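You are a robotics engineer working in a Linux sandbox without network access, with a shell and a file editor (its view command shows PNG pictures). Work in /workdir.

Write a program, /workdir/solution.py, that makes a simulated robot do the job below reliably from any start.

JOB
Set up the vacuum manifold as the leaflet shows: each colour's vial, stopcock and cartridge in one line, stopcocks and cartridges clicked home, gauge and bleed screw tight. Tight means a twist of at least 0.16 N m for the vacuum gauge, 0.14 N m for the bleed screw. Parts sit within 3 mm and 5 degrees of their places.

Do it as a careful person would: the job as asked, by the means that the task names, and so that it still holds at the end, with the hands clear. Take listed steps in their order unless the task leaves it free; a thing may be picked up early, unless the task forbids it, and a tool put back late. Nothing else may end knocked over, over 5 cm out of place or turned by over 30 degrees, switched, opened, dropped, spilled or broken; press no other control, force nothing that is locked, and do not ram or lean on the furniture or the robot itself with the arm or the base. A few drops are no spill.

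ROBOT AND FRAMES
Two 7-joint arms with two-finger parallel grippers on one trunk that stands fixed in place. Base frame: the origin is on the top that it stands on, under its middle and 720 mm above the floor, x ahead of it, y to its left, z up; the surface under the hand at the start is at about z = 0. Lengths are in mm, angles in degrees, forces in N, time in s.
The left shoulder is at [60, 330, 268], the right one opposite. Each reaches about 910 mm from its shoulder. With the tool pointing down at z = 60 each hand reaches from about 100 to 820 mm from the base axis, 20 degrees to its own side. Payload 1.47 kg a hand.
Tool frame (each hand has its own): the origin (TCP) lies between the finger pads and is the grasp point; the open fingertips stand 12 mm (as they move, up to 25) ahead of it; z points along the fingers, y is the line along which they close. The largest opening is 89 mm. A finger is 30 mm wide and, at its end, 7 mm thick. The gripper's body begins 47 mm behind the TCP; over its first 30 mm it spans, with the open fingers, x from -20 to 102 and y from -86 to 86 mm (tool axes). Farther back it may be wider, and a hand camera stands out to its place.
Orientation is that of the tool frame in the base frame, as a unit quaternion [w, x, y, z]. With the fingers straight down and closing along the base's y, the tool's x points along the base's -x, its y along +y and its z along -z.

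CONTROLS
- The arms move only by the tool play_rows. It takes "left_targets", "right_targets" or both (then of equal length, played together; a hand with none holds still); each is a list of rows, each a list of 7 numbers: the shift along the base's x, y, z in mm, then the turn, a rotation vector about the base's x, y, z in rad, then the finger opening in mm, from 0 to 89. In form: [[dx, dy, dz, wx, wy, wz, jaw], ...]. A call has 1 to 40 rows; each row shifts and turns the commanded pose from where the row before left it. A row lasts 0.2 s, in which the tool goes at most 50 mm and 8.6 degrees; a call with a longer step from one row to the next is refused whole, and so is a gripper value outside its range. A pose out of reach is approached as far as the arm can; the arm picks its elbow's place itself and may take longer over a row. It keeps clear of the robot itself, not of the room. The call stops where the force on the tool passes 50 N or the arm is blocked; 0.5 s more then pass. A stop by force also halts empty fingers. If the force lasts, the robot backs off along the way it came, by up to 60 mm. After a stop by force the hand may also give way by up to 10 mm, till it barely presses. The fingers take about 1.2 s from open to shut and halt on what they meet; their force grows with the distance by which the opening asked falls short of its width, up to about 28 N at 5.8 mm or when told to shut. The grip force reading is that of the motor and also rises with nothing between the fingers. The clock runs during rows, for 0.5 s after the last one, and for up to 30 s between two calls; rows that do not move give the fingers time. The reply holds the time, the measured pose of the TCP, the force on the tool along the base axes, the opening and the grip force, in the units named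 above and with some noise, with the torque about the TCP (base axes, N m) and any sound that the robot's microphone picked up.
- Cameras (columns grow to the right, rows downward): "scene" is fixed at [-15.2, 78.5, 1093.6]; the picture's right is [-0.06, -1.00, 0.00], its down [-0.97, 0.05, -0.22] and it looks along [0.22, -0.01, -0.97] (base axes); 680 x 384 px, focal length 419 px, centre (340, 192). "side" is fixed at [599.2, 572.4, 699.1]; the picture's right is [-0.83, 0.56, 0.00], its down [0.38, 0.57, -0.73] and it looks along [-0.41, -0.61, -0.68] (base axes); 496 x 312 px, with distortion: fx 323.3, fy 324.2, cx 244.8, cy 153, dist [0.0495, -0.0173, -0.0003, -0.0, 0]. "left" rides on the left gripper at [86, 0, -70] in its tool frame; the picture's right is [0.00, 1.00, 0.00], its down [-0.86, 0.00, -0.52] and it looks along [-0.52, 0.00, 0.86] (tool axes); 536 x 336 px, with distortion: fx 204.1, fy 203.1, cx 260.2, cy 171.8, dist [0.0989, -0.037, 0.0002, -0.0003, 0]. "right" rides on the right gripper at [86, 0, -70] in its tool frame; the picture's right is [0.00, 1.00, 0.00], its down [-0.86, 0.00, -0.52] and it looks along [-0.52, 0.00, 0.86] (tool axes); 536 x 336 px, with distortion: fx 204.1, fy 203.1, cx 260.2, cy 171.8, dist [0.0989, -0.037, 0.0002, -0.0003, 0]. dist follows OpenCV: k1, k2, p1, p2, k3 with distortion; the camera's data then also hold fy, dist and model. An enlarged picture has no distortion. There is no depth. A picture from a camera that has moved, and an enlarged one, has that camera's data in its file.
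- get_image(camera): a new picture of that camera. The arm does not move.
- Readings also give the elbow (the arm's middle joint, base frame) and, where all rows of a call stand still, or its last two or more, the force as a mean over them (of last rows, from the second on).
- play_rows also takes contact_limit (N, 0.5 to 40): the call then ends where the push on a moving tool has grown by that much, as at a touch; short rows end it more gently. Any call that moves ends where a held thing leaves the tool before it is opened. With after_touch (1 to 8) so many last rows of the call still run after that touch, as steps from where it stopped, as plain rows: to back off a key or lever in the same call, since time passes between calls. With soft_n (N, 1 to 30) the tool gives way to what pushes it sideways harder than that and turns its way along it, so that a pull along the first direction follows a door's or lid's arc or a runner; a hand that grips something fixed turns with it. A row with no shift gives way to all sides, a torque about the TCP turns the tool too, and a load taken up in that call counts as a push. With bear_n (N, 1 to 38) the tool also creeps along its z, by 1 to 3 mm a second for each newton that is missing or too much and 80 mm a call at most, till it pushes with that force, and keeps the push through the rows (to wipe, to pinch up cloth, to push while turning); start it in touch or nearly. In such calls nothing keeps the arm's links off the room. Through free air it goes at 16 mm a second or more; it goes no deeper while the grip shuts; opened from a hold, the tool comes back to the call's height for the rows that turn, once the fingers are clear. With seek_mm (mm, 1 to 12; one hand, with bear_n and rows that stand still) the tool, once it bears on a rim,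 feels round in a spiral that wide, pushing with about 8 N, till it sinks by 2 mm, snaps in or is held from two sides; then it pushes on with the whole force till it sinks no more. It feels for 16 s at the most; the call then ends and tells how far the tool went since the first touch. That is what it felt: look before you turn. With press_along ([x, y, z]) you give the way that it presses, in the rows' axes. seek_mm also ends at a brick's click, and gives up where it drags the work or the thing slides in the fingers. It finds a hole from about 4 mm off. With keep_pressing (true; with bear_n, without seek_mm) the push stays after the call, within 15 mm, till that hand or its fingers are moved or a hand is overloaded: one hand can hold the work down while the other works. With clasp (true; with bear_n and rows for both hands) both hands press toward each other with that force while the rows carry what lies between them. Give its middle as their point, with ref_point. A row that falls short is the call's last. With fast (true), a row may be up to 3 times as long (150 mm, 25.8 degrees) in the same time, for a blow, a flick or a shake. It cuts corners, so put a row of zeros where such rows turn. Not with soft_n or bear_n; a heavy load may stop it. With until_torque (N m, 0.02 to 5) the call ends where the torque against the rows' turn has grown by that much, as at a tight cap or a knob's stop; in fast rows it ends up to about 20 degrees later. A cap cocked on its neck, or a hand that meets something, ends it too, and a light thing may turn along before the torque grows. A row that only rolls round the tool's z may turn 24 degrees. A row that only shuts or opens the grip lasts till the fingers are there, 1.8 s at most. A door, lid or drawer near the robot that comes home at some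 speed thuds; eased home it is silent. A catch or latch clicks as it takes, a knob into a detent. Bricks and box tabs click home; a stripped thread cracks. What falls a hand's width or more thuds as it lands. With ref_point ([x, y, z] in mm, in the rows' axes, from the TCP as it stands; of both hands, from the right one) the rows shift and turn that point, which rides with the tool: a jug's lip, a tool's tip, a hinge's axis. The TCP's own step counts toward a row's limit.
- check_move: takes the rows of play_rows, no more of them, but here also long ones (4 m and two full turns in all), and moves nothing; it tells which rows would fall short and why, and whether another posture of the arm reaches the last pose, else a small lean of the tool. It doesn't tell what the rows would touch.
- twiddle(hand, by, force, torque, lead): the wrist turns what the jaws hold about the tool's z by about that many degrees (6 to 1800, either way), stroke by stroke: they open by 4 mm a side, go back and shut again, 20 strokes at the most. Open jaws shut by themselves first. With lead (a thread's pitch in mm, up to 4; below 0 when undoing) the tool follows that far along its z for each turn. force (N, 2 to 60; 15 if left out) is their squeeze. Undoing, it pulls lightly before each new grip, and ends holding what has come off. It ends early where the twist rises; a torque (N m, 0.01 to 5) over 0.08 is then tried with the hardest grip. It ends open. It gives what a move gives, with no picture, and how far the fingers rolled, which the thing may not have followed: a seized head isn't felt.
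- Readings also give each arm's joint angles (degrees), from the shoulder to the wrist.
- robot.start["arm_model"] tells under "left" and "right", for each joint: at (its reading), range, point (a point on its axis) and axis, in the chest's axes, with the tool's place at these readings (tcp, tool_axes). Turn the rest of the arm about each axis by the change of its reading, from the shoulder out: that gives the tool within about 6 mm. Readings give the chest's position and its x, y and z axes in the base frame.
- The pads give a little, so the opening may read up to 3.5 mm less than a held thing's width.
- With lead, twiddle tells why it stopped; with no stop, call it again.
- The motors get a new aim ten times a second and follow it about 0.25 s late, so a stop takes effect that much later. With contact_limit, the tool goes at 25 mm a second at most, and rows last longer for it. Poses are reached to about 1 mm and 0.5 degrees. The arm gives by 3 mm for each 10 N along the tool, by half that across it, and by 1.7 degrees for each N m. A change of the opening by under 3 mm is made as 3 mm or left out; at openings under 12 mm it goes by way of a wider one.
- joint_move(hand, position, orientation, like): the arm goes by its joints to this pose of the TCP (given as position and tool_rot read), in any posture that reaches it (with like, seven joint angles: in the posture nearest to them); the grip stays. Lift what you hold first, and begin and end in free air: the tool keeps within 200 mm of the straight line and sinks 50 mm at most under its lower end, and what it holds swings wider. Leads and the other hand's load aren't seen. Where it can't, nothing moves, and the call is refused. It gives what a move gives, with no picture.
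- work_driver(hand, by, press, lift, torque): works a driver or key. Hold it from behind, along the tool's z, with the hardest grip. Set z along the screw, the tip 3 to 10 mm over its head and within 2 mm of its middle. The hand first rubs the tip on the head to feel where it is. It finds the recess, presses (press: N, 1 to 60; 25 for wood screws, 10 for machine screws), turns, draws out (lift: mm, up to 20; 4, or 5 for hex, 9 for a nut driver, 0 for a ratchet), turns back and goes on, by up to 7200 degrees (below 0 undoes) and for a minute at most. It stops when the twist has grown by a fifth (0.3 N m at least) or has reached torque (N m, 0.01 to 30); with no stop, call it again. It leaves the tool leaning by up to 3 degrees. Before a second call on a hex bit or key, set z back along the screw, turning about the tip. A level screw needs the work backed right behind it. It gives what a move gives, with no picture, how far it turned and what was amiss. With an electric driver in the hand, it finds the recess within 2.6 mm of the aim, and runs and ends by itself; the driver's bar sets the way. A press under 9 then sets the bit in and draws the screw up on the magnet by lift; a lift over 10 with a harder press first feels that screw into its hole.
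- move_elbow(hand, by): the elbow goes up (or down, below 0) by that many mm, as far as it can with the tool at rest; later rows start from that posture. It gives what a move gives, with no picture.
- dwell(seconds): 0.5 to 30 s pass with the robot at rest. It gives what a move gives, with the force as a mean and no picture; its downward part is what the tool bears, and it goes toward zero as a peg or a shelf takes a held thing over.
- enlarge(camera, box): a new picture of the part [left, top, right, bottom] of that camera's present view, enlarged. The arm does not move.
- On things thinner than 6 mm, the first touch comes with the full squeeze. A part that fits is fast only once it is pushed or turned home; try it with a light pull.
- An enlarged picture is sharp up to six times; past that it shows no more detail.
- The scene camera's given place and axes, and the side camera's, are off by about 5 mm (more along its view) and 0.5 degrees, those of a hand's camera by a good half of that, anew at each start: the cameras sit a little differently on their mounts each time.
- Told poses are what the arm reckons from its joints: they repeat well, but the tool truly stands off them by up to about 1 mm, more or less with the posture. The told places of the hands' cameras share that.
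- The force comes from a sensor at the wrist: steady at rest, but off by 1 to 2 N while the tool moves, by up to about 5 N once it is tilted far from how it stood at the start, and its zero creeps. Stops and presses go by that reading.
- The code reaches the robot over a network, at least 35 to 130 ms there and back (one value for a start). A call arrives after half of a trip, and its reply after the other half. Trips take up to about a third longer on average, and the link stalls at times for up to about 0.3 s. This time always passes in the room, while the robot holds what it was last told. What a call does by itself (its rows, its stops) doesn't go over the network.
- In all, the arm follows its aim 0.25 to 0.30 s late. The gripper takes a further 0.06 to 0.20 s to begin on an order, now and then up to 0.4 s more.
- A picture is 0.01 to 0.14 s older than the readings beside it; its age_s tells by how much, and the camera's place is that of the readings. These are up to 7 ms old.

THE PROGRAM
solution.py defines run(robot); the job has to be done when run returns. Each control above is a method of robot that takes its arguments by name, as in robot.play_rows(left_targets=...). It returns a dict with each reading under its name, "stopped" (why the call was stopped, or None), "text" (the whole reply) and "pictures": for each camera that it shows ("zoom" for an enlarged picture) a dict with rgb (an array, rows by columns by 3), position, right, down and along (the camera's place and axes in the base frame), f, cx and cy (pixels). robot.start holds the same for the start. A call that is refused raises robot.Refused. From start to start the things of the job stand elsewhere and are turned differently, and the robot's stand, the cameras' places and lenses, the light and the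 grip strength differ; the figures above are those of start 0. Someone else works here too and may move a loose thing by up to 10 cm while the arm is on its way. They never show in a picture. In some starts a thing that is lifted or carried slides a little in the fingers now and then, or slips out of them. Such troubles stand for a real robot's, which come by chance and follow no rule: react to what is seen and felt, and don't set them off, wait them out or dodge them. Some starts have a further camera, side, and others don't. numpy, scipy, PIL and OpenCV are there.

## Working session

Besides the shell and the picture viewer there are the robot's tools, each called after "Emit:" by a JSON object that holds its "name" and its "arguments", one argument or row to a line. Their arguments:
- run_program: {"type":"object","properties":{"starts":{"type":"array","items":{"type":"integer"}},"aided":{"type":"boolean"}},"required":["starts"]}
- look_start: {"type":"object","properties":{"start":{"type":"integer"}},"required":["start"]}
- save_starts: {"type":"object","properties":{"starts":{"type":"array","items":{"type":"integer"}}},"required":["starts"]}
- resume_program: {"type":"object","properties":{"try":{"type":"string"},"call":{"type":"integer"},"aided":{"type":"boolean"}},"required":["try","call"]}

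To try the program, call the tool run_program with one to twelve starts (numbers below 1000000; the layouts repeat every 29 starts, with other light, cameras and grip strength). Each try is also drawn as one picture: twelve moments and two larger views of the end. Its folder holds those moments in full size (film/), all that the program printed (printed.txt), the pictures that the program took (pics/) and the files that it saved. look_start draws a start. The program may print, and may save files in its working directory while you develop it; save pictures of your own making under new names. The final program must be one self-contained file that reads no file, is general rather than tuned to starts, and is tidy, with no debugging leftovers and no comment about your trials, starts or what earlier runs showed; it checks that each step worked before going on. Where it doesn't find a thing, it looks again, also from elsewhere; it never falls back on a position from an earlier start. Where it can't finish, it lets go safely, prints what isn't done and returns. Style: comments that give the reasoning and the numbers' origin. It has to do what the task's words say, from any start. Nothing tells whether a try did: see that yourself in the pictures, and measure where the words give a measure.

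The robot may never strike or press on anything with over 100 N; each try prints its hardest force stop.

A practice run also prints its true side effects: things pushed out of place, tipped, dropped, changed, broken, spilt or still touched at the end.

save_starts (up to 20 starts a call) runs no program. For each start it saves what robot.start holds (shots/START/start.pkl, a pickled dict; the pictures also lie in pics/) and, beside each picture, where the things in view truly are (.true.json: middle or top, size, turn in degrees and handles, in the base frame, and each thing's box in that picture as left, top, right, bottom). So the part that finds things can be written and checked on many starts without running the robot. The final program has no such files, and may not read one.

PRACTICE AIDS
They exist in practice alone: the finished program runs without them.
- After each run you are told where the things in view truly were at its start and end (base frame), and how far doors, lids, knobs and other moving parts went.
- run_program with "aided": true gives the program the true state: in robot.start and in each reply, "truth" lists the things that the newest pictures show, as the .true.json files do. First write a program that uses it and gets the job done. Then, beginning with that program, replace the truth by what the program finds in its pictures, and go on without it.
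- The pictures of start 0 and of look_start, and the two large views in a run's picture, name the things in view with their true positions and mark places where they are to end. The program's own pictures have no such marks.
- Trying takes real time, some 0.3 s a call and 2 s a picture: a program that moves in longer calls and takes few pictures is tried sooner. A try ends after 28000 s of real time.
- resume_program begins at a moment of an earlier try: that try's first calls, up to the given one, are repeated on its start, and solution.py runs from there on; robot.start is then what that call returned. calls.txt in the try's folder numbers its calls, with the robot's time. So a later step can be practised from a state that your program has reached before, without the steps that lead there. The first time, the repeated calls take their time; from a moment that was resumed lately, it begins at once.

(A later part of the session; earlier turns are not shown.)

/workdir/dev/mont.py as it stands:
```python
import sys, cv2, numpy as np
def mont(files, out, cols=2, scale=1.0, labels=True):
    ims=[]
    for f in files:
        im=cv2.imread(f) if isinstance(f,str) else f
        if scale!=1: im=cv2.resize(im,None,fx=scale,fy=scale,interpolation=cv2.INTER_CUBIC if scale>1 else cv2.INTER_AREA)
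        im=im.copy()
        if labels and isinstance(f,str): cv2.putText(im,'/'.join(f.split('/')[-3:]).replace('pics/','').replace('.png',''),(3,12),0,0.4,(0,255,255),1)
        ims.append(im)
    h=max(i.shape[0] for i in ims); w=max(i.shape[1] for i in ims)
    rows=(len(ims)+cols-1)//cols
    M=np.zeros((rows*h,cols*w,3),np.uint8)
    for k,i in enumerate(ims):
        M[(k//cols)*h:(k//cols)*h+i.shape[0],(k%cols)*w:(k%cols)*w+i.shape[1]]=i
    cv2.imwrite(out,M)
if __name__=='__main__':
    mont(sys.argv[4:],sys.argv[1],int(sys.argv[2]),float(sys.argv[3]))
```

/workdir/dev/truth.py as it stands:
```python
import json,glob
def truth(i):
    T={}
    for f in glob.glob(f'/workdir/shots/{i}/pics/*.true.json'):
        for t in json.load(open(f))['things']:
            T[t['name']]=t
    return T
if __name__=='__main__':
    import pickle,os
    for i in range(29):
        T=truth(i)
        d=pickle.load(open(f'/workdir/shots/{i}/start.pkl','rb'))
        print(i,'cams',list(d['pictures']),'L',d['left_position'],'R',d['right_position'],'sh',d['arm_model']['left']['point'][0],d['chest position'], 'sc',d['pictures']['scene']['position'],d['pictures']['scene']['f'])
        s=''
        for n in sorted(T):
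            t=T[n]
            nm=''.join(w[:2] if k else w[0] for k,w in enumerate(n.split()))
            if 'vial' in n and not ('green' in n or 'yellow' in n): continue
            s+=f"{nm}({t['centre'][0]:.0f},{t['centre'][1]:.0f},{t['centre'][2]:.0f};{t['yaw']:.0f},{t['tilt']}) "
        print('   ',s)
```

```bash
cd /workdir && cat dev/e3.py dev/e4.py dev/e7.py; cat runs/010_start0/log.txt | cut -c1-400; python dev/truth.py | cut -c1-700
```

```text
def vial(b,name,ring,off):
    t=b.truth[name+' collection vial']; x,y,_=t['centre']; h='left'
    jgo(b,h,[x,y,200],down(t['yaw']+180))
    b.go(h,[x,y,87],jaw=36); b.grip(h,0); b.state(h,'vial grip')
    b.go(h,[x,y,210]); 
    if name=='red': b.zoom(h,b.pose(h)[0]+[0,0,-40],2)
    b.go(h,[ring[0]+off,ring[1],210],down(90)); b.go(h,[ring[0]+off,ring[1],130])
    b.go(h,[ring[0]+off,ring[1],80],step=5,contact_limit=5); b.state(h,'vial in %.1f'%off)
    b.by(h,[0,0,1],jaw=0); b.grip(h,28); b.by(h,[0,0,120])
def run(robot):
    b=B(robot)
    b.go('right',[344,-330,350])
    for n,y,off in (('red',123,0),('yellow',81,1.5),('green',39,-1.5),('blue',-3,0)):
        vial(b,n,[274,y],off)
    h='left'
    t=b.truth['manifold lid']; c=np.array(t['centre']); yaw=t['yaw']
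    hp=c+rot('z',yaw)@np.array([0,31,0])
    jgo(b,h,[hp[0]+60,hp[1],210],down(yaw))
    b.pic(h)
    b.go(h,[hp[0],hp[1],210],jaw=30)
    b.go(h,[hp[0],hp[1],46]); b.state(h,'at lid'); b.grip(h,0); b.state(h,'lid grip')
    b.go(h,[hp[0]+60,hp[1],100]); b.up(robot.dwell(seconds=0.5)); b.state(h,'lid lifted'); b.zoom('side',[190,60,60],4)
    b.go(h,[hp[0]+60,hp[1],200]); b.go(h,[311,60,200],down(yaw+88));b.go(h,[311,60,200],down(270)); b.state(h,'lid over'); b.zoom('side',[280,60,130],4);  b.pic(h)
    b.go(h,[311,60,150]); b.go(h,[311,60,120],step=2,contact_limit=6); b.state(h,'lid down')
    b.grip(h,28); b.by(h,[0,0,100]); b.pic(h); b.zoom('side',[280,60,100],4)
    log(b.truth['manifold lid'])
    log([ (n,t['centre'],t['tilt']) for n,t in b.truth.items() if 'vial' in n])
def port(b,k):
    return np.array([278.5,59.3,0])+rot('z',-91)@np.array([k,-6,0])
def screw(b,name,P,top,k,jaw,tq):
    h='right'; x,y=P
    jgo(b,h,[x,y,200],down(-90 if name[0]=='v' else -180))
    b.go(h,[x,y,top+25-13],jaw=jaw); b.grip(h,0); b.state(h,'grip')
    b.by(h,[0,0,150]); b.zoom(h,b.pose(h)[0]+[0,0,-25],3);b.zoom('side',b.pose(h)[0]+[0,0,-25],6)
    p=port(b,k)
    jgo(b,h,p+[0,0,220],down(-90)); b.go(h,p+[0,0,top+12+118]); b.zoom('side',p+[0,0,120],6)
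    b.go(h,p+[0,0,top+100],step=2,contact_limit=4); b.state(h,'touch')
    b.zoom('side',p+[0,0,120],6)
    for i in range(4):
        b.up(robot_.twiddle(hand=h,by=720,force=15,torque=tq,lead=1.0)); b.state(h,'twiddle')
        b.pic('side'); log({n:(t['centre'],t['yaw'],t['tilt']) for n,t in b.truth.items() if n in(name,'manifold lid','manifold tank')})
        if 'twist' in b.last['text']: break
    b.jaw[h]=b.s[h+'_finger_gap']; b.by(h,[0,0,60])
def run(robot):
    global robot_; robot_=robot
    b=B(robot)
    jgo(b,'left',[300,400,300],down(180))
    screw(b,'vacuum gauge',[345,-359],37,-105,60,0.2)
    h='right'
    b.zoom('side',[280,60,120],4)
def tiles(b,cam,boxes):
    for bx in boxes: b.r.enlarge(camera=cam,box=bx)
def run(robot):
    b=B(robot)
    jgo(b,'right',[380,-230,440],down(180-360))
    jgo(b,'left',[380,230,440],down(180))
    T=[[l,t,l+214,t+134] for t in (0,110) for l in (0,161,322)]
    for h in('left','right'):
        b.pic(h); tiles(b,h,T)
    jgo(b,'right',[300,-260,400],down(0))
    b.pic('right'); tiles(b,'right',T)
jgo left dt 2.0 maxdq 62.9 err [-1.19, 0.14, 0.87, -0.04, 0.58, -0.07, -0.5] [0.6, -0.2, -0.5] None
jgo right dt 5.9 maxdq 257.5 err [-7.1, -0.22, 6.92, 0.11, 0.88, -0.18, -0.6] [0.05, 0.45, 0.3] None
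grip right t 149.9 [415.2, -79.1, 26.8] z [0.0, -0.0, -1.0] F [0.5, -0.3, 0.0] T [0.03, 0.08, 0.02] gap 15.6 27.7 []
jgo right dt 2.5 maxdq 81.6 err [-1.52, -0.08, 1.09, 0.2, 0.99, 0.48, -0.5] [-0.5, -0.2, 0.0] None
jgo left dt 2.1 maxdq 66.6 err [-0.76, 0.2, 0.52, -0.17, 0.46, 0.31, -0.5] [0.58, 0.17, -0.2] None
at left t 160.0 [328.7, -57.6, 302.8] z [-0.01, -0.67, -0.74] F [0.0, -0.1, 0.2] T [0.04, 0.0, 0.01] gap 33.6 0.0 []
B grip left t 161.4 [329.4, -56.8, 302.9] z [-0.0, -0.67, -0.74] F [2.0, 0.0, -0.2] T [0.06, -0.05, 0.08] gap 20.8 28.0 []
[[0.01, 1.0, 0.0, 0.49], [1.0, -0.01, -0.01, 0.11], [-0.01, 0.0, -1.0, 83.23], [0.0, 0.0, 0.0, 1.0]]
jgo right dt 4.5 maxdq 177.2 err [1.07, -0.11, -0.78, 0.02, -0.64, 0.12, 0.5] [-0.4, 0.0, 0.1] None
jgo left dt 2.2 maxdq 54.5 err [-0.82, -0.13, 0.71, 0.06, 0.15, -0.18, -0.2] [0.37, -0.26, 0.17] None
touch left t 174.2 [274.3, 39.9, 215.5] z [0.0, -0.0, -1.0] F [0.3, -0.5, 0.3] T [-0.02, 0.01, 0.0] gap 20.8 28.1 ["stopped in row 8 (left hand): the force on the tool changed by as much as was asked; the commanded pose now lies on the row's line, as far along as the tool got"]
[275.12, 39.46, 132.28]
bear 6 left t 176.1 [274.8, 39.2, 213.3] z [-0.01, 0.0, -1.0] F [-0.8, 0.7, 5.4] T [0.09, 0.03, 0.01] gap 20.8 27.5 []
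[274.79, 39.42, 130.07]
bear 12 left t 177.9 [274.8, 39.3, 207.8] z [-0.0, 0.0, -1.0] F [-0.6, 0.2, 9.5] T [0.16, 0.02, 0.01] gap 20.8 27.4 ['heard: snap']
[274.96, 39.36, 124.57]
{'name': 'green cartridge', 'centre': [273.0, 39.0, 162.0], 'size': [21.0, 21.0, 73.0], 'yaw': -177.0, 'tilt': 1, 'foot_top_z': [125.0, 198.0]} {'name': 'manifold lid', 'centre': [279.0, 60.0, 105.0], 'size': [250.0, 82.0, 38.0], 'yaw': -91.0, 'tilt': 0, 'foot_top_z': [86.0, 124.0]}
jgo left dt 4.1 maxdq 157.4 err [-6.01, 0.2, 6.32, -0.17, -0.75, 0.06, 0.7] [-0.4, -0.5, -0.3] None
look left t 186.2 [126.0, -175.2, 140.6] z [-0.0, -0.0, -1.0] F [0.3, -0.6, 0.1] T [0.11, 0.05, 0.0] gap 34.0 0.0 ['4.09 times; it has an f, cx and cy of its own']
grip left t 190.0 [122.6, -174.6, 140.1] z [-0.0, -0.0, -1.0] F [0.1, -0.2, -0.2] T [0.04, 0.02, 0.0] gap 0.0 20.8 []
jgo left dt 1.8 maxdq 24.4 err [4.74, -0.07, -4.59, 0.18, -0.65, -0.19, 0.5] [0.32, 0.14, 0.3] None
touch left t 197.2 [272.5, -44.8, 136.1] z [0.0, 0.0, -1.0] F [-0.1, -0.3, 0.3] T [0.03, -0.02, 0.01] gap 0.0 21.1 []
roll left t 198.4 [272.8, -45.0, 136.0] z [0.0, -0.0, -1.0] F [0.6, 0.2, 6.2] T [0.05, -0.01, -0.02] gap 0.0 21.8 ['left hand out of reach, approached as far as the arm can: row 3 (row 3: joint 7 at its end (1 is at the shoulder); short by 0.0 mm and 4.0 degrees)']
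-175.8
regrip left t 204.5 [272.1, -46.3, 133.5] z [0.0, -0.01, -1.0] F [1.0, -3.9, -0.1] T [-0.13, 0.03, 0.03] gap 16.0 28.1 []
roll left t 205.4 [272.4, -46.3, 132.9] z [0.01, -0.0, -1.0] F [0.0, -0.2, 0.0] T [0.06, -0.01, -0.15] gap 16.0 28.2 ['stopped in row 2 (left hand): the torque grew by the amount asked; the commanded pose is now the measured one']
63.6
twiddle left t 218.1 [272.6, -46.8, 133.2] z [0.01, -0.01, -1.0] F [-0.2, -0.3, 0.1] T [0.06, -0.02, 0.0] gap 25.2 0.1 ['fingers rolled: 21.0', 'strokes: 2', 'stopped: the twist at the wrist rose to the torque asked for']
{'name': 'bleed screw', 'centre': [39.0, -175.0, 15.0], 'size': [25.0, 25.0, 30.0], 'yaw': -120.0, 'tilt': 0, 'foot_top_z': [0.0, 30.0]} {'name': 'manifold lid', 'centre': [279.0, 60.0, 105.0], 'size': [250.0, 82.0, 38.0], 'yaw': -91.0, 'tilt': 0, 'foot_top_z': [86.0, 124.0]}
0 cams ['scene', 'right', 'left', 'side'] L [369.0, 132.0, 337.5] R [344.1, -187.4, 373.9] sh [60.0, 330.0, 0.0] [0.0, -0.1, 267.8] sc [ -15.2   78.5 1093.6] 419.1
    bsc(39,-175,15;-120,0) bca(106,-154,9;15,87) bst(45,-93,6;142,90) gca(415,-79,9;-135,87) gcovi(392,324,42;-76,0) gst(391,-331,6;29,90) l(559,60,133;-90,0) mli(131,59,19;93,0) rca(392,191,9;47,87) rst(437,77,6;-179,90) vga(345,-359,19;-73,0) yca(383,8,9;-164,87) ycovi(258,290,42;-76,0) yst(366,-88,5;-163,90) 
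1 cams ['scene', 'right', 'left', 'side'] L [390.8, 464.9, 281.9] R [390.0, 32.1, 294.4] sh [60.0, 330.0, 0.0] [0.0, 0.0, 268.1] sc [-1.0900e+01 -1.0000e-01  1.0641e+03] 326.3
    bsc(408,157,15;-58,0) bca(349,-212,9;-32,87) bst(479,177,6;163,90) gca(471,-56,9;-109,87) gcovi(352,533,42;-87,0) gst(71,-82,6;-83,90) mli(273,419,19;9,0) rca(216,238,9;82,87) rst(171,93,5;-61,90) vga(89,65,19;83,0) yca(424,-142,9;-70,88) ycovi(214,526,42;-87,0) yst(453,54,6;-36,90) 
2 cams ['scene', 'right', 'left', 'side'] L [83.2, 729.9, 375.3] R [389.3, 41.1, 338.7] sh [60.0, 330.0, 0.0] [0.0, 0.0, 268.1] sc [ 491.   221.1 1184.9] 395.1
    bsc(458,180,15;87,0) bca(171,59,9;-3,87) bst(387,290,5;31,90) fho(320,-45,8;-90,0) gca(212,192,9;13,87) gcovi(316,592,42;-69,0) gst(574,-30,6;165,90) mli(272,415,19;11,0) rca(142,123,9;43,87) rst(338,-223,6;80,90) vga(448,34,19;-115,0) yca(473,-174,9;168,87) ycovi(187,541,42;-69,0) yst(138,6,6;-75,90) 
3 cams ['scene', 'right', 'left', 'side'] L [373.5, 117.6, 318.3] R [361.7, -150.8, 314.8] sh [60.0, 330.0, 0.0] [0.0, -0.0, 268.1] sc [ -66.5 -143.4 1025.1] 413.4
    bsc(415,-125,15;176,0) bca(442,17,9;111,87) bst(394,-48,6;-21,90) gca(272,-403,14;30,96) gcovi(452,274,42;-112,0) gst(142,-197,6;-15,90) mli(345,169,19;-8,0) mta(330,-40,46;-90,0) rca(125,-93,9;76,87) rst(496,-249,5;-177,90) vga(108,12,19;-20,0) yca(236,-108,9;81,87) ycovi(324,326,42;-112,0) yst(402,-177,5;-6,90) 
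4 cams ['scene', 'right', 'left', 'side'] L [395.5, 240.1, 334.3] R [490.8, -61.4, 340.6] sh [60.0, 330.0, 0.0] [-0.0, 0.0, 267.9] sc [  88.7  279.6 1024.8] 473.3
    bsc(471,-120,15;-152,0) bca(402,-147,9;79,88) bst(68,-79,6;-12,90) gca(141,-187,9;-77,87) gcovi(442,387,42;-76,0) gst(440,132,6;-35,90) l(605,23,133;-89,0) mli(291,222,19;7,0) rca(444,15,9;68,87) rst(109,-225,6;161,90) vga(328,-390,19;-179,0) yca(442,-91,9;-76,87) ycovi(308,353,42;-76,0) yst(510,-305,5;93,90) 
5 cams ['scene', 'right', 'left', 'side'] L [68.5, 730.5, 302.6] R [388.3, 50.4, 287.3] sh [60.0, 330.0, 0.0] [0.0, 0.1, 267.8] sc [ 419.3  151.4 1502.6] 527.5
    bsc(223,220,15;-111,0) bca(116,97,9;133,87) bst(262,150,5;-117,90) fho(320,-45,8;-90,0) gca(461,197,9;96,87) gcovi(252,502,42;-112,0) gst(579,-26,5;-108,90) mli(313,407,19;4,0) rca(90,-120,9;-112,87) rst(467,-68,6;169,90) vga(465,10,19;-167,0) yca(413,80,9;180,87) ycovi(124,554,42;-112,0) yst(214,166,6;-174,90) 
6 cams ['scene', 'right', 'left', 'side'] L [381.4, 89.7, 366.6] R [403.2, -226.8, 319.4] sh [60.0, 330.0, 0.0] [0.0, -0.1, 268.1] sc [ -83.7   21.1 1029. ] 527.5
    bsc(499,-332,15;68,0) bca(234,-140,9;-19,87) bst(167,-258,6;81,90) fho(320,-295,8;-90,0) gca(438,-95,9;60,87) gcovi(395,313,42;-86,0) gst(489,-222,5;-47,90) mli(171,72,19;-72,0) rca(425,-1,9;170,87) rst(183,-171,6;-66,90) vga(117,-113,19;126,0) yca(239,-94,9;-175,87) ycovi(257,304,42;-86,0) yst(291,-439,6;-48,90) 
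7 cams ['scene', 'right', 'left', 'side'] L [401.1, 230.9, 278.8] R [377.4, -103.8, 307.8] sh [60.0, 330.0, 0.0] [-0.0, 0.2, 268.0] sc [-97.3  13.4 784.4] 248.9
    bsc(351,-296,15;140,0) bca(167,-114,9;15,87) bst(492,-130,6;-100,90) gca(89,-64,9;110,87) gcovi(308,430,42;-95,0) gst(218,43,5;-53,90) l(593,138,133;-87,0) mli(341,320,19;-11,0) mta(330,110,46;-90,0) rca(444,95,9;57,87) rst(414,188,6;-50,90) vga(263,-288,19;-38,0) yca(482,-188,9;-136,88) yst(220,195,5;-17,90) 
8 cams ['scene', 'right', 'left', 'side'] L [415.9, 201.4, 297.3] R [435.3, -158.1, 298.0] sh [60.0, 330.0, 0.0] [-0.1, -0.1, 268.1] sc [  75.1  -29.8 1079.8] 414.1
    bsc(475,-184,15;-175,0) bca(249,-33,9;48,88) bst(377,-308,5;-66,90) gca(438,-9,9;-125,87) gcovi(447,444,42;-63,0) gst(520,-169,6;-93,90) mli(203,187,19;78,0) mta(330,110,46;-90,0) rca(445,125,9;-118,87) rst(107,-142,6;-100,90) vga(459,-90,19;-66,0) yca(369,-275,9;161,87) ycovi(324,381,42;-63,0) yst(182,-309,5;91,90) 
9 cams ['scene', 'right', 'left', 'side'] L [412.2, 209.4, 314.0] R [378.9, -98.9, 344.5] sh [60.0, 330.0, 0.0] [0.1, 0.0, 268.0] sc [ -79.1  308.9 1370.8] 527.5
    bsc(502,-325,15;-105,0) bca(381,-142,9;177,87) bst(412,64,6;-112,90) gca(167,-160,9;117,87) gcovi(354,359,42;-100,0) gst(258,-100,5;127,90) mli(330,245,19;2,0) mta(330,10,46;-90,0) rca(430,-405,9;-139,87) rst(192,-74,6;125,90) vga(187,30,19;-78,0) yca(248,90,9;-99,87) ycovi(219,383,42;-100,0) yst(430,-174,6;-41,90) 
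10 cams ['scene', 'right', 'left', 'side'] L [319.6, 27.6, 365.5] R [459.1, -474.6, 311.9] sh [60.0, 330.0, 0.0] [0.0, -0.1, 268.2] sc [ 528.6 -176.2 1059.3] 401.0
    bsc(372,-404,15;-107,0) bca(200,-267,9;67,87) bst(445,-58,5;131,90) gca(278,-138,9;166,87) gcovi(350,300,42;-63,0) gst(249,-404,6;160,90) mli(160,56,19;-95,0) mta(330,10,46;-90,0) rca(165,-138,9;94,87) rst(470,-180,6;-49,90) vga(303,-420,19;-103,0) yca(213,-142,9;-131,87) ycovi(227,237,42;-63,0) yst(476,-333,6;-41,90) 
11 cams ['scene', 'right', 'left', 'side'] L [427.5, 177.4, 292.1] R [351.1, -173.2, 368.8] sh [60.0, 330.0, 0.0] [-0.0, 0.0, 267.9] sc [ -70.    77.2 1047.3] 500.4
    bsc(400,-202,15;145,0) bca(407,-465,9;-21,87) bst(163,-230,6;-137,90) gca(58,-197,9;109,87) gcovi(415,281,42;-83,0) gst(203,-82,6;99,90) mli(210,162,19;0,0) rca(352,35,9;63,87) rst(194,-145,6;105,90) vga(192,-410,20;-2,90) yca(389,-126,9;50,87) ycovi(278,264,42;-83,0) yst(385,-6,6;12,90) 
12 cams ['scene', 'right', 'left', 'side'] L [382.9, 81.0, 339.1] R [398.0, -235.8, 299.9] sh [60.0, 330.0, 0.0] [0.1, -0.0, 268.1] sc [ -90.8  -67.4 1060.9] 527.5
    bsc(375,-88,15;-137,0) bca(426,-306,9;96,87) bst(92,-411,5;-57,90) gca(185,-195,9;-113,87) gcovi(393,306,42;-55,0) gst(344,-522,6;54,90) l(559,-90,133;-90,0) mli(263,131,19;3,0) rca(392,-39,9;171,87) rst(135,-169,5;-165,90) vga(270,-527,19;167,0) yca(186,-23,9;-101,87) ycovi(279,228,42;-55,0) yst(348,-190,6;-24,90) 
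13 cams ['scene', 'right', 'left', 'side'] L [450.5, 404.2, 336.3] R [461.1, -39.2, 355.9] sh [60.0, 330.0, 0.0] [-0.0, 0.2, 267.9] sc [  64.    41.7 1110.3] 369.6
    bsc(502,-197,15;71,0) bca(317,-311,9;147,87) bst(95,-118,6;47,90) gca(122,-210,9;1,87) gcovi(454,417,42;-109,0) gst(95,-76,5;108,90) mli(350,310,19;-173,0) rca(440,75,9;-168,87) rst(125,90,5;-112,90) vga(212,106,19;153,0) yca(239,7,9;133,87) ycovi(324,462,42;-109,0) yst(421,-294,6;154,90) 
14 cams ['scene', 'right', 'left', 'side'] L [373.7, 116.3, 308.7] R [362.8, -145.5, 348.2] sh [60.0, 330.0, 0.0] [-0.2, -0.1, 267.9] sc [   9.3  -95.9 1029.5] 481.0
    bsc(465,-286,15;88,0) bca(151,72,9;10,87) bst(483,-76,6;-172,90) gca(423,87,9;-161,87) gcovi(502,339,42;-87,0) gst(263,-100,6;-154,90) mli(304,203,19;-3,0) mta(330,10,46;-90,0) rca(118,-124,9;115,87) rst(396,-62,6;15,90) vga(220,-25,19;-74,0) yca(435,-160,9;-40,87) ycovi(364,331,42;-87,0) yst(134,-58,6;7,90) 
15 cams ['scene', 'right', 'left', 'side'] L [68.3, 730.5, 276.1] R [389.9, 38.6, 301.6] sh [60.0, 330.0, 0.0] [-0.1, -0.1, 268.0] sc [ 258.1  608.3 1415.9] 527.5
    bsc(466,33,15;-45,0) bca(159,-33,9;-119,87) bst(460,315,6;171,90) fho(320,55,8;-90,0) gca(202,389,9;-80,87) gcovi(475,635,42;-112,0) gst(445,237,6;-169,90) mli(133,591,19;-77,0) rca(222,205,9;79,87) rst(265,383,6;119,90) vga(122,101,19;52,0) yca(432,392,9;-133,87) ycovi(348,687,42;-112,0) yst(304,-91,5;0,90) 
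16 cams ['scene', 'right', 'left', 'side'] L [462.9, 14.9, 296.6] R [349.8, -374.0, 339.6] sh [60.0, 330.0, 0.0] [-0.1, -0.1, 268.0] sc [-171.    38.4 1384.1] 527.5
    bsc(259,-533,15;34,0) bca(203,-433,9;-167,88) bst(481,-438,6;54,90) gca(229,-192,9;86,87) gcovi(396,282,42;-84,0) gst(444,-331,5;42,90) l(609,-90,133;-90,0) mli(280,121,19;-8,0) rca(444,-93,9;-39,87) rst(113,-125,6;82,90) vga(204,-113,19;-96,0) yca(429,-228,9;2,87) ycovi(258,267,42;-84,0) yst(186,-291,6;156,90) 
17 cams ['scene', 'right', 'left', 'side'] L [428.0, 450.5, 302.6] R [454.4, 87.4, 273.7] sh [60.0, 330.0, 0.0] [-0.1, -0.0, 268.0] sc [  79.    42.4 1047.6] 378.1
    bsc(279,-105,23;-26,0) bca(143,-161,9;70,87) bst(452,172,6;155,90) gca(511,-89,9;-74,87) gcovi(405,534,42;-93,0) gst(260,111,6;-120,90) l(609,210,133;-90,0) mli(226,438,19;2,0) rca(353,58,9;174,87) rst(411,115,6;-42,90) vga(144,-41,19;121,0) yca(144,81,9;83,87) ycovi(267,541,42;-93,0) yst(445,309,6;-34,90) 
18 cams ['scene', 'right', 'left', 'side'] L [186.3, 710.3, 276.3] R [388.1, 56.0, 293.3] sh [60.0, 330.0, 0.0] [-0.2, 0.2, 268.1] sc [  -6.2  115.4 1122. ] 435.2
    bsc(169,-54,15;-55,0) bca(419,-184,9;0,87) bst(429,337,6;-79,90) gca(142,-136,9;145,87) gcovi(418,537,42;-92,0) gst(399,106,6;51,90) mli(284,417,19;165,0) mta(330,210,46;-90,0) rca(169,189,9;75,87) rst(212,-233,6;64,90) vga(475,-64,19;123,0) yca(170,88,9;32,87) ycovi(280,542,42;-92,0) yst(232,173,6;-51,90) 
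19 cams ['scene', 'right', 'left', 'side'] L [368.7, 131.4, 310.8] R [354.9, -166.2, 354.3] sh [60.0, 330.0, 0.0] [0.1, 0.0, 268.0] sc [ -21.6 -119.5 1047.6] 496.7
    bsc(459,-69,15;-100,0) bca(423,-154,9;-99,87) bst(474,-447,5;118,90) gca(475,-147,9;-77,87) gcovi(305,128,42;-110,0) gst(198,-78,6;-39,90) mli(444,104,19;95,0) rca(147,-87,9;26,87) rst(486,-214,6;-152,90) vga(183,-9,19;-46,0) yca(520,-320,9;-53,87) ycovi(176,175,42;-110,0) yst(180,-234,6;157,90) 
20 cams ['scene', 'right', 'left', 'side'] L [429.1, 172.9, 303.2] R [346.4, -182.0, 351.8] sh [60.0, 330.0, 0.0] [-0.1, -0.2, 268.1] sc [   1.8  -72.9 1081.2] 361.8
    bsc(134,-244,15;175,0) bca(236,-5,9;106,87) bst(234,-425,5;43,90) gca(430,-315,9;-28,88) gcovi(435,331,42;-109,0) gst(116,26,5;-58,90) l(600,8,133;-91,0) mli(260,202,19;-175,0) rca(502,-300,9;-95,87) rst(132,-153,5;-48,90) vga(445,-112,19;114,0) yca(249,-339,9;178,87) ycovi(305,375,42;-109,0) yst(464,200,6;-150,90) 
21 cams ['scene', 'right', 'left', 'side'] L [373.4, 117.8, 312.3] R [359.9, -291.5, 359.3] sh [60.0, 330.0, 0.0] [-0.1, 0.1, 268.0] sc [ -18.2 -182.  1047.2] 513.2
    bsc(402,-246,15;-137,0) bca(465,-192,9;104,87) bst(448,-123,6;58,90) gca(439,-34,9;-9,87) gcovi(377,263,42;-78,0) gst(158,-303,6;12,90) mli(297,118,19;-6,0) rca(87,-186,9;7,87) rst(431,-138,5;165,90) vga(327,-480,19;-47,0) yca(198,-95,9;-80,87) ycovi(242,234,42;-78,0) yst(240,-182,6;68,90) 
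22 cams ['scene', 'right', 'left', 'side'] L [380.0, 264.2, 359.1] R [461.4, -29.7, 362.8] sh [60.0, 330.0, 0.0] [0.1, -0.0, 268.1] sc [ -75.9   78.2 1072. ] 527.5
    bsc(356,-309,15;4,0) bca(446,50,9;-146,87) bst(163,60,6;-101,90) gca(444,-44,9;142,87) gcovi(287,495,42;-54,0) gst(123,-156,6;-77,90) l(609,110,133;-90,0) mli(368,300,19;177,0) rca(182,125,9;-117,87) rst(442,108,6;94,90) vga(286,-281,19;152,0) yca(244,99,9;-178,87) ycovi(176,413,42;-54,0) yst(379,227,6;-11,90) 
23 cams ['scene', 'right', 'left', 'side'] L [396.7, 237.5, 341.8] R [372.3, -120.6, 301.7] sh [60.0, 330.0, 0.0] [-0.2, -0.1, 268.1] sc [ -23.9  -42.4 1060.4] 527.5
    bsc(393,-248,15;60,0) bca(291,-404,9;-93,87) bst(166,-205,13;169,120) gca(86,-92,9;-84,87) gcovi(336,349,42;-108,0) gst(376,42,6;115,90) mli(319,227,19;3,0) mta(280,10,46;-90,0) rca(456,-373,9;12,87) rst(318,-147,6;137,90) vga(180,-341,19;45,0) yca(352,-98,9;-127,87) ycovi(205,391,42;-108,0) yst(4,-145,6;45,90) 
24 cams ['scene', 'right', 'left', 'side'] L [422.8, 328.9, 299.4] R [508.4, -29.9, 311.4] sh [60.0, 330.0, 0.0] [0.0, -0.0, 267.9] sc [ -77.4  143.3 1103.1] 476.9
    bsc(167,-106,15;-80,0) bca(321,-346,9;-66,87) bst(205,-213,6;-130,90) gca(242,44,9;-144,87) gcovi(314,362,42;-107,0) gst(431,-114,6;25,90) l(592,159,133;-93,0) mli(256,520,19;-179,0) rca(427,161,9;-128,87) rst(469,-202,5;-161,90) vga(163,137,19;-122,0) yca(546,-137,9;109,87) ycovi(182,402,42;-107,0) yst(451,32,6;83,90) 
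25 cams ['scene', 'right', 'left', 'side'] L [377.4, 104.4, 293.1] R [391.9, -300.2, 284.2] sh [60.0, 330.0, 0.0] [0.0, -0.1, 268.1] sc [  42.5 -218.2 1076.6] 470.3
    bsc(230,-198,15;178,0) bca(404,-137,9;-154,88) bst(168,-422,6;-88,90) fho(320,-345,8;-90,0) gca(220,6,9;48,87) gcovi(462,286,42;-64,0) gst(193,-94,6;-132,90) mli(317,107,19;-3,0) rca(248,-123,9;-43,87) rst(392,-44,6;-24,90) vga(166,-179,19;63,0) yca(463,-375,9;-113,87) ycovi(339,224,42;-64,0) yst(440,-153,6;14,90) 
26 cams ['scene', 'right', 'left', 'side'] L [67.5, 730.4, 278.8] R [453.6, 91.4, 267.1] sh [60.0, 330.0, 0.0] [-0.0, -0.1, 268.1] sc [ -16.8   95.5 1137.4] 487.1
    bsc(197,226,15;109,0) bca(424,-75,9;-12,88) bst(447,163,6;138,90) gca(552,-140,9;80,87) gcovi(387,567,42;-95,0) gst(442,89,6;140,90) l(609,210,133;-90,0) mli(265,399,19;-3,0) rca(151,12,9;-144,87) rst(215,-58,7;12,90) vga(273,-163,20;-178,90) yca(153,-166,9;113,87) ycovi(250,579,42;-95,0) yst(219,146,5;-26,90) 
27 cams ['scene', 'right', 'left', 'side'] L [362.5, 148.1, 333.6] R [375.2, -112.0, 328.8] sh [60.0, 330.0, 0.0] [-0.0, 0.1, 267.9] sc [-99.5  -6.2 781.7] 259.1
    bsc(238,-55,15;-120,180) bca(436,-24,9;157,87) bst(483,-152,6;149,90) gca(173,2,9;-80,87) gcovi(481,364,42;-98,0) gst(206,33,5;-34,90) mli(147,163,19;147,0) mta(330,60,46;-90,0) rca(492,-227,9;-21,87) rst(383,-300,5;-37,90) vga(104,-40,19;-164,0) yca(336,-388,9;-78,87) ycovi(345,384,42;-98,0) yst(395,-47,5;-60,90) 
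28 cams ['scene', 'right', 'left', 'side'] L [146.3, 720.8, 288.6] R [387.7, -54.6, 280.1] sh [60.0, 330.0, 0.0] [-0.1, -0.2, 267.9] sc [-98.6  17.6 784.2] 294.4
    bsc(527,-119,15;15,0) bca(121,-18,9;-67,87) bst(425,-70,5;8,90) fho(320,-145,8;-90,0) gca(215,52,9;142,87) gcovi(311,461,42;-84,0) gst(389,-93,23;0,0) mli(327,330,19;3,0) rca(380,-299,9;-168,87) rst(259,-284,6;169,90) vga(167,-219,19;-81,0) yca(421,30,9;-136,87) ycovi(173,448,42;-84,0) yst(436,-205,6;-77,90) 
```

View /workdir/start0/pics/000_scene.png

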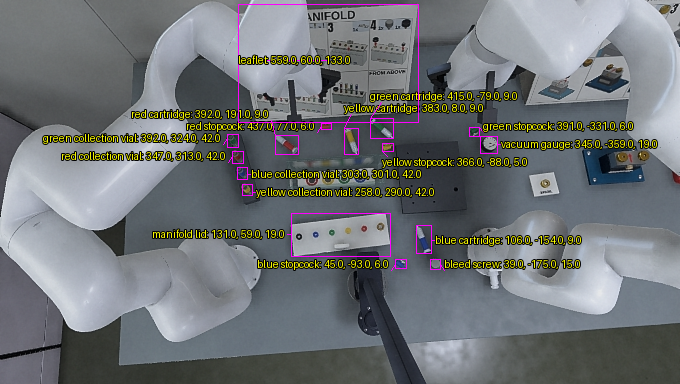

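```bash
cd /workdir && ls runs/011_start11/pics | head -50; ls view | head -80; python dev/mont.py view/a.png 3 1 runs/011_start11/pics/*.png
```

```text
000_left.json
000_left.png
000_right.json
000_right.png
000_scene.json
000_scene.png
000_side.json
000_side.png
004_left.json
004_left.png
005_zoom.json
005_zoom.png
006_zoom.json
006_zoom.png
007_zoom.json
007_zoom.png
008_zoom.json
008_zoom.png
009_zoom.json
009_zoom.png
010_zoom.json
010_zoom.png
011_right.json
011_right.png
012_zoom.json
012_zoom.png
013_zoom.json
013_zoom.png
014_zoom.json
014_zoom.png
015_zoom.json
015_zoom.png
016_zoom.json
016_zoom.png
017_zoom.json
017_zoom.png
020_right.json
020_right.png
021_zoom.json
021_zoom.png
022_zoom.json
022_zoom.png
023_zoom.json
023_zoom.png
024_zoom.json
024_zoom.png
025_zoom.json
025_zoom.png
026_zoom.json
026_zoom.png
a.png
```

```bash
cd /workdir && P=runs/011_start11/pics; python dev/mont.py view/a.png 3 1 $P/004_left.png $P/011_right.png $P/020_right.png $P/00[5-9]_zoom.png $P/010_zoom.png $P/01[2-7]_zoom.png; python dev/mont.py view/b.png 3 1 $P/02[1-6]_zoom.png; cat $P/004_left.json; cat $P/005_zoom.json
```

```text
{"position": [466.5, 230.5, 509.9], "right": [0.0013, -1.0, 0.0044], "down": [-0.8539, 0.0011, 0.5205], "along": [-0.5205, -0.0045, -0.8539], "f": 204.1, "cx": 260.2, "cy": 171.8, "fy": 203.1, "dist": [0.0989, -0.037, 0.0002, -0.0003, 0], "model": "radial", "age_s": 0.127}{"position": [466.6, 230.4, 509.9], "right": [0.001, -1.0, 0.0044], "down": [-0.8538, 0.0013, 0.5206], "along": [-0.5206, -0.0043, -0.8538], "f": 520.3, "cx": 642.1, "cy": 422.7, "age_s": 0.104}
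```

View /workdir/view/a.png

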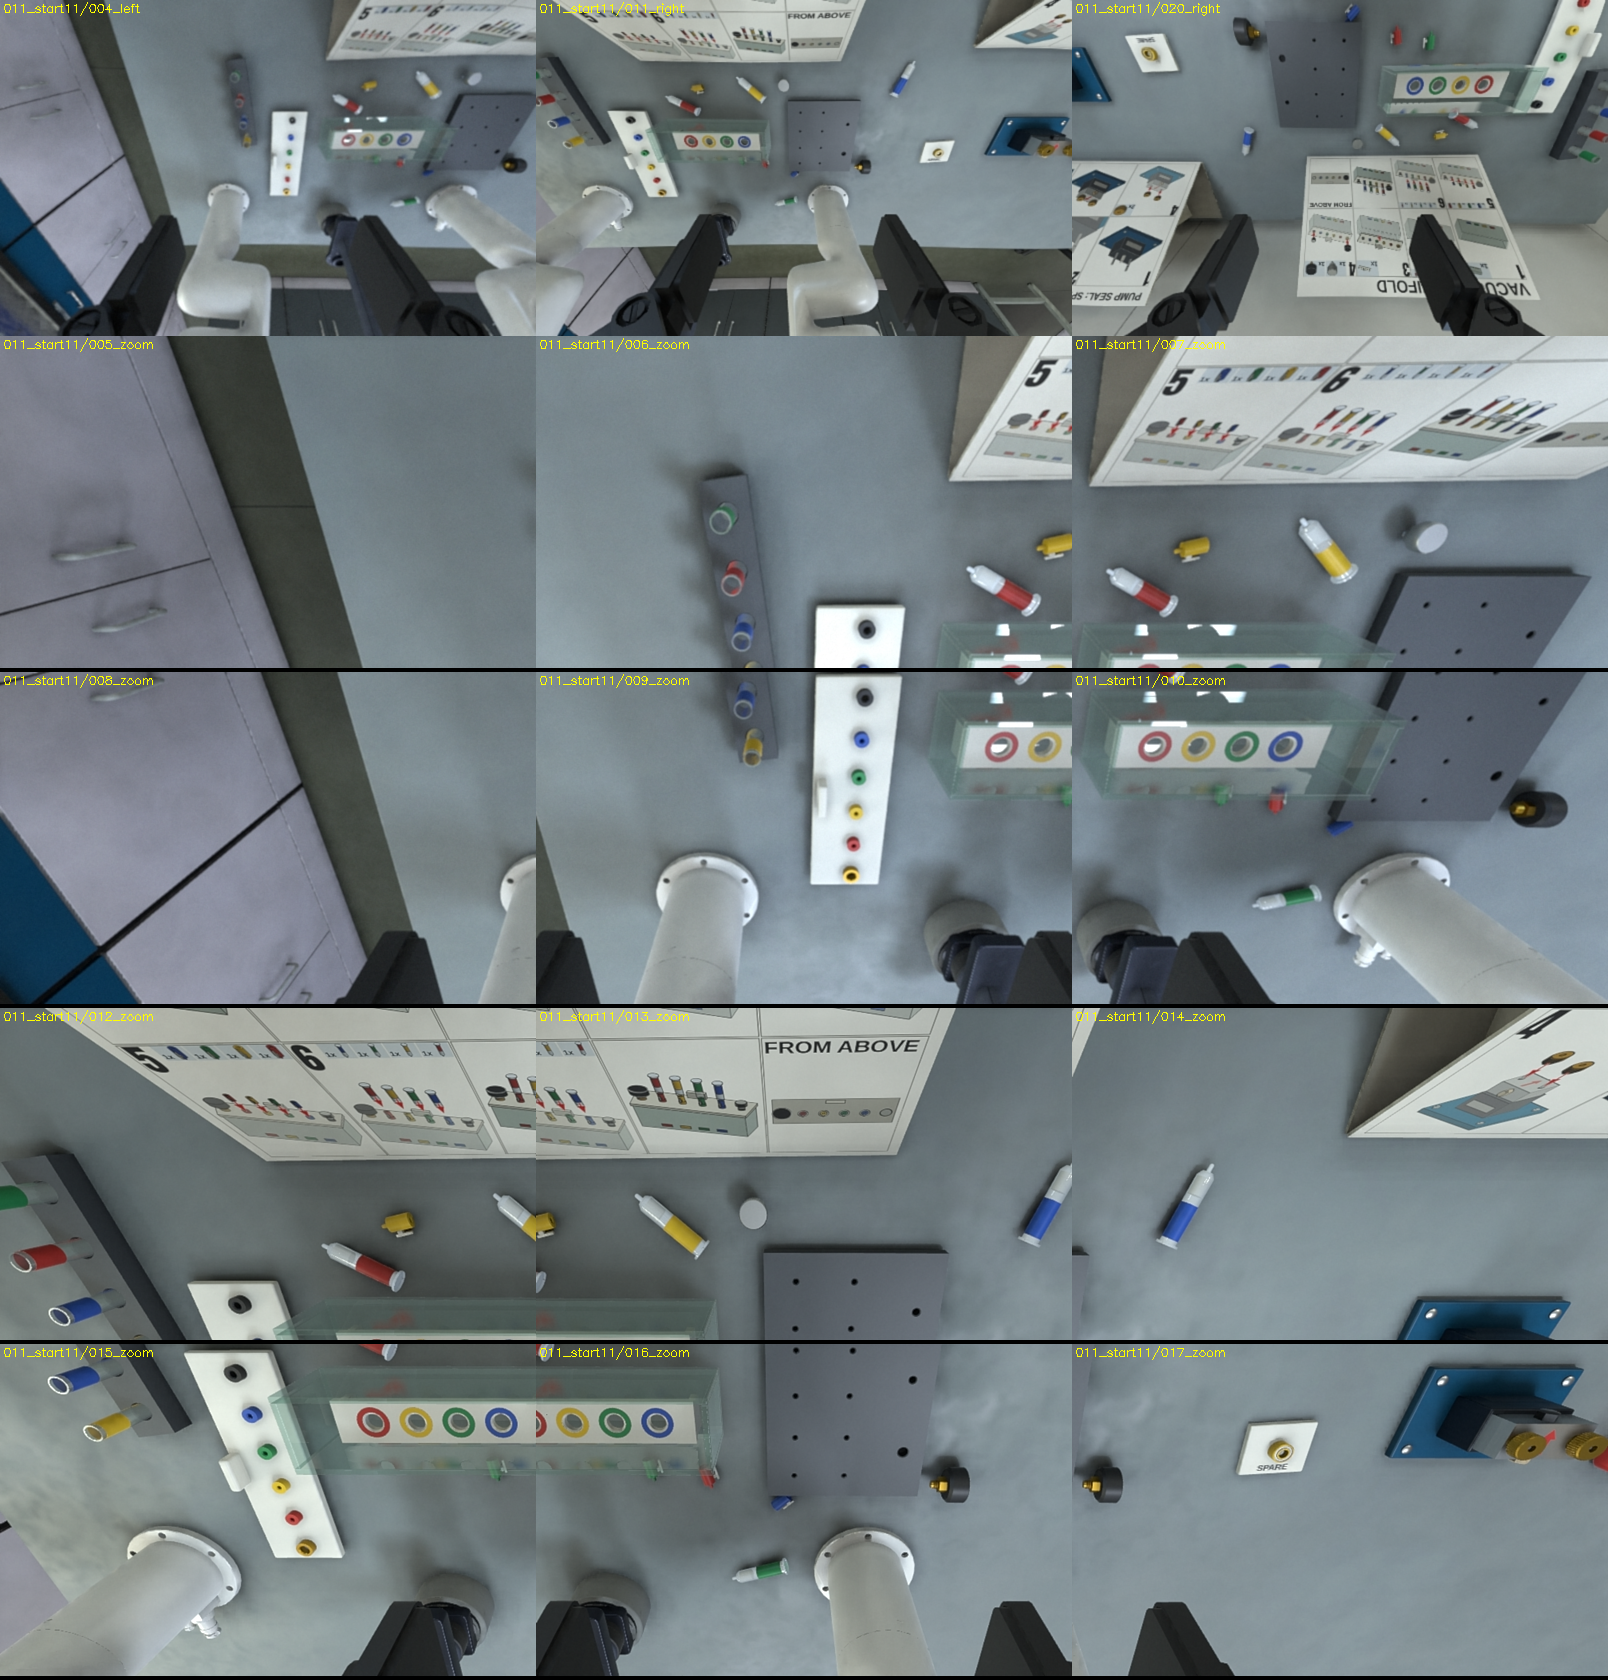

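View /workdir/view/b.png

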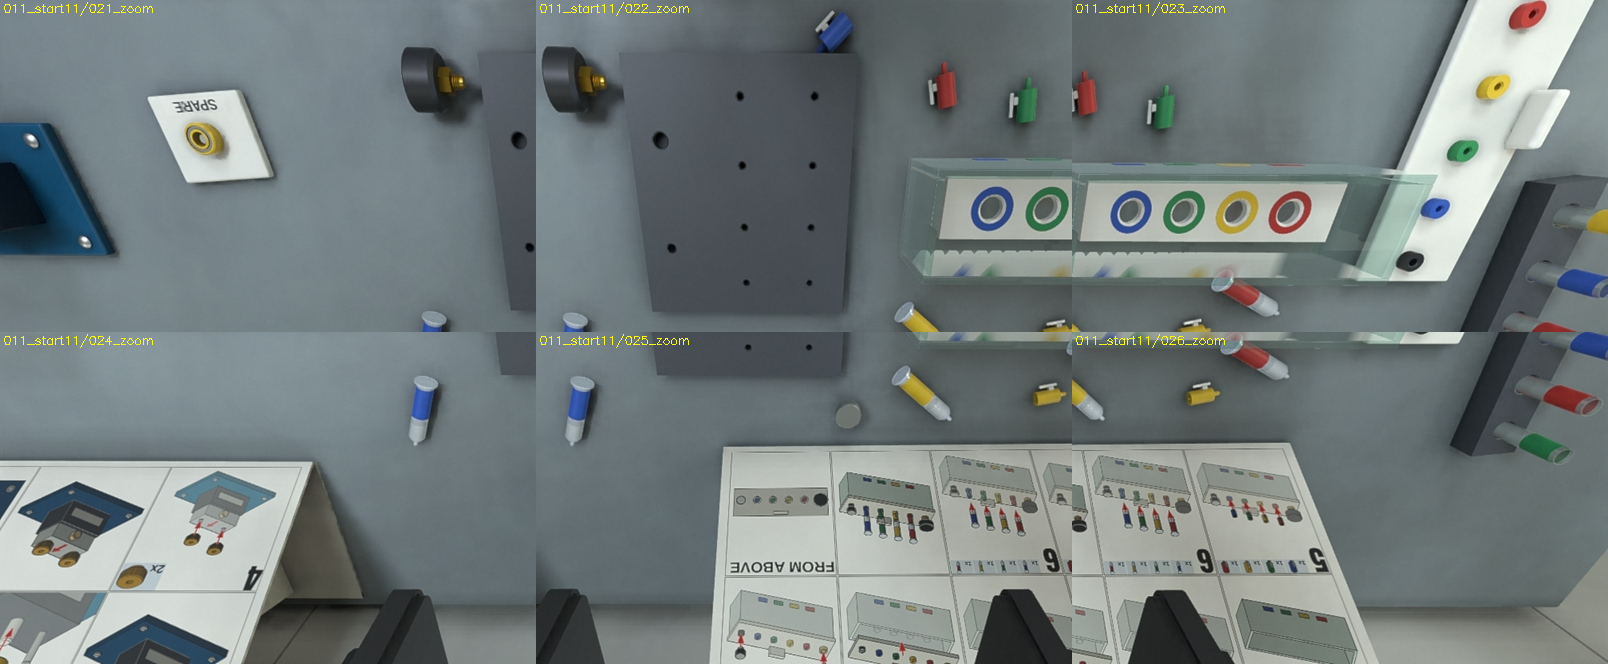

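```bash
cd /workdir && python dev/mont.py view/a.png 4 0.6 $(for i in 1 2 5 7 10 13 15 16 18 22 26 28; do echo shots/$i/pics/*scene.png; done); python dev/mont.py view/b.png 4 0.8 $(for i in 1 2 5 7 10 13 15 16 18 22 26 28; do echo shots/$i/pics/*side.png; done)
```

```text
(no output)
```

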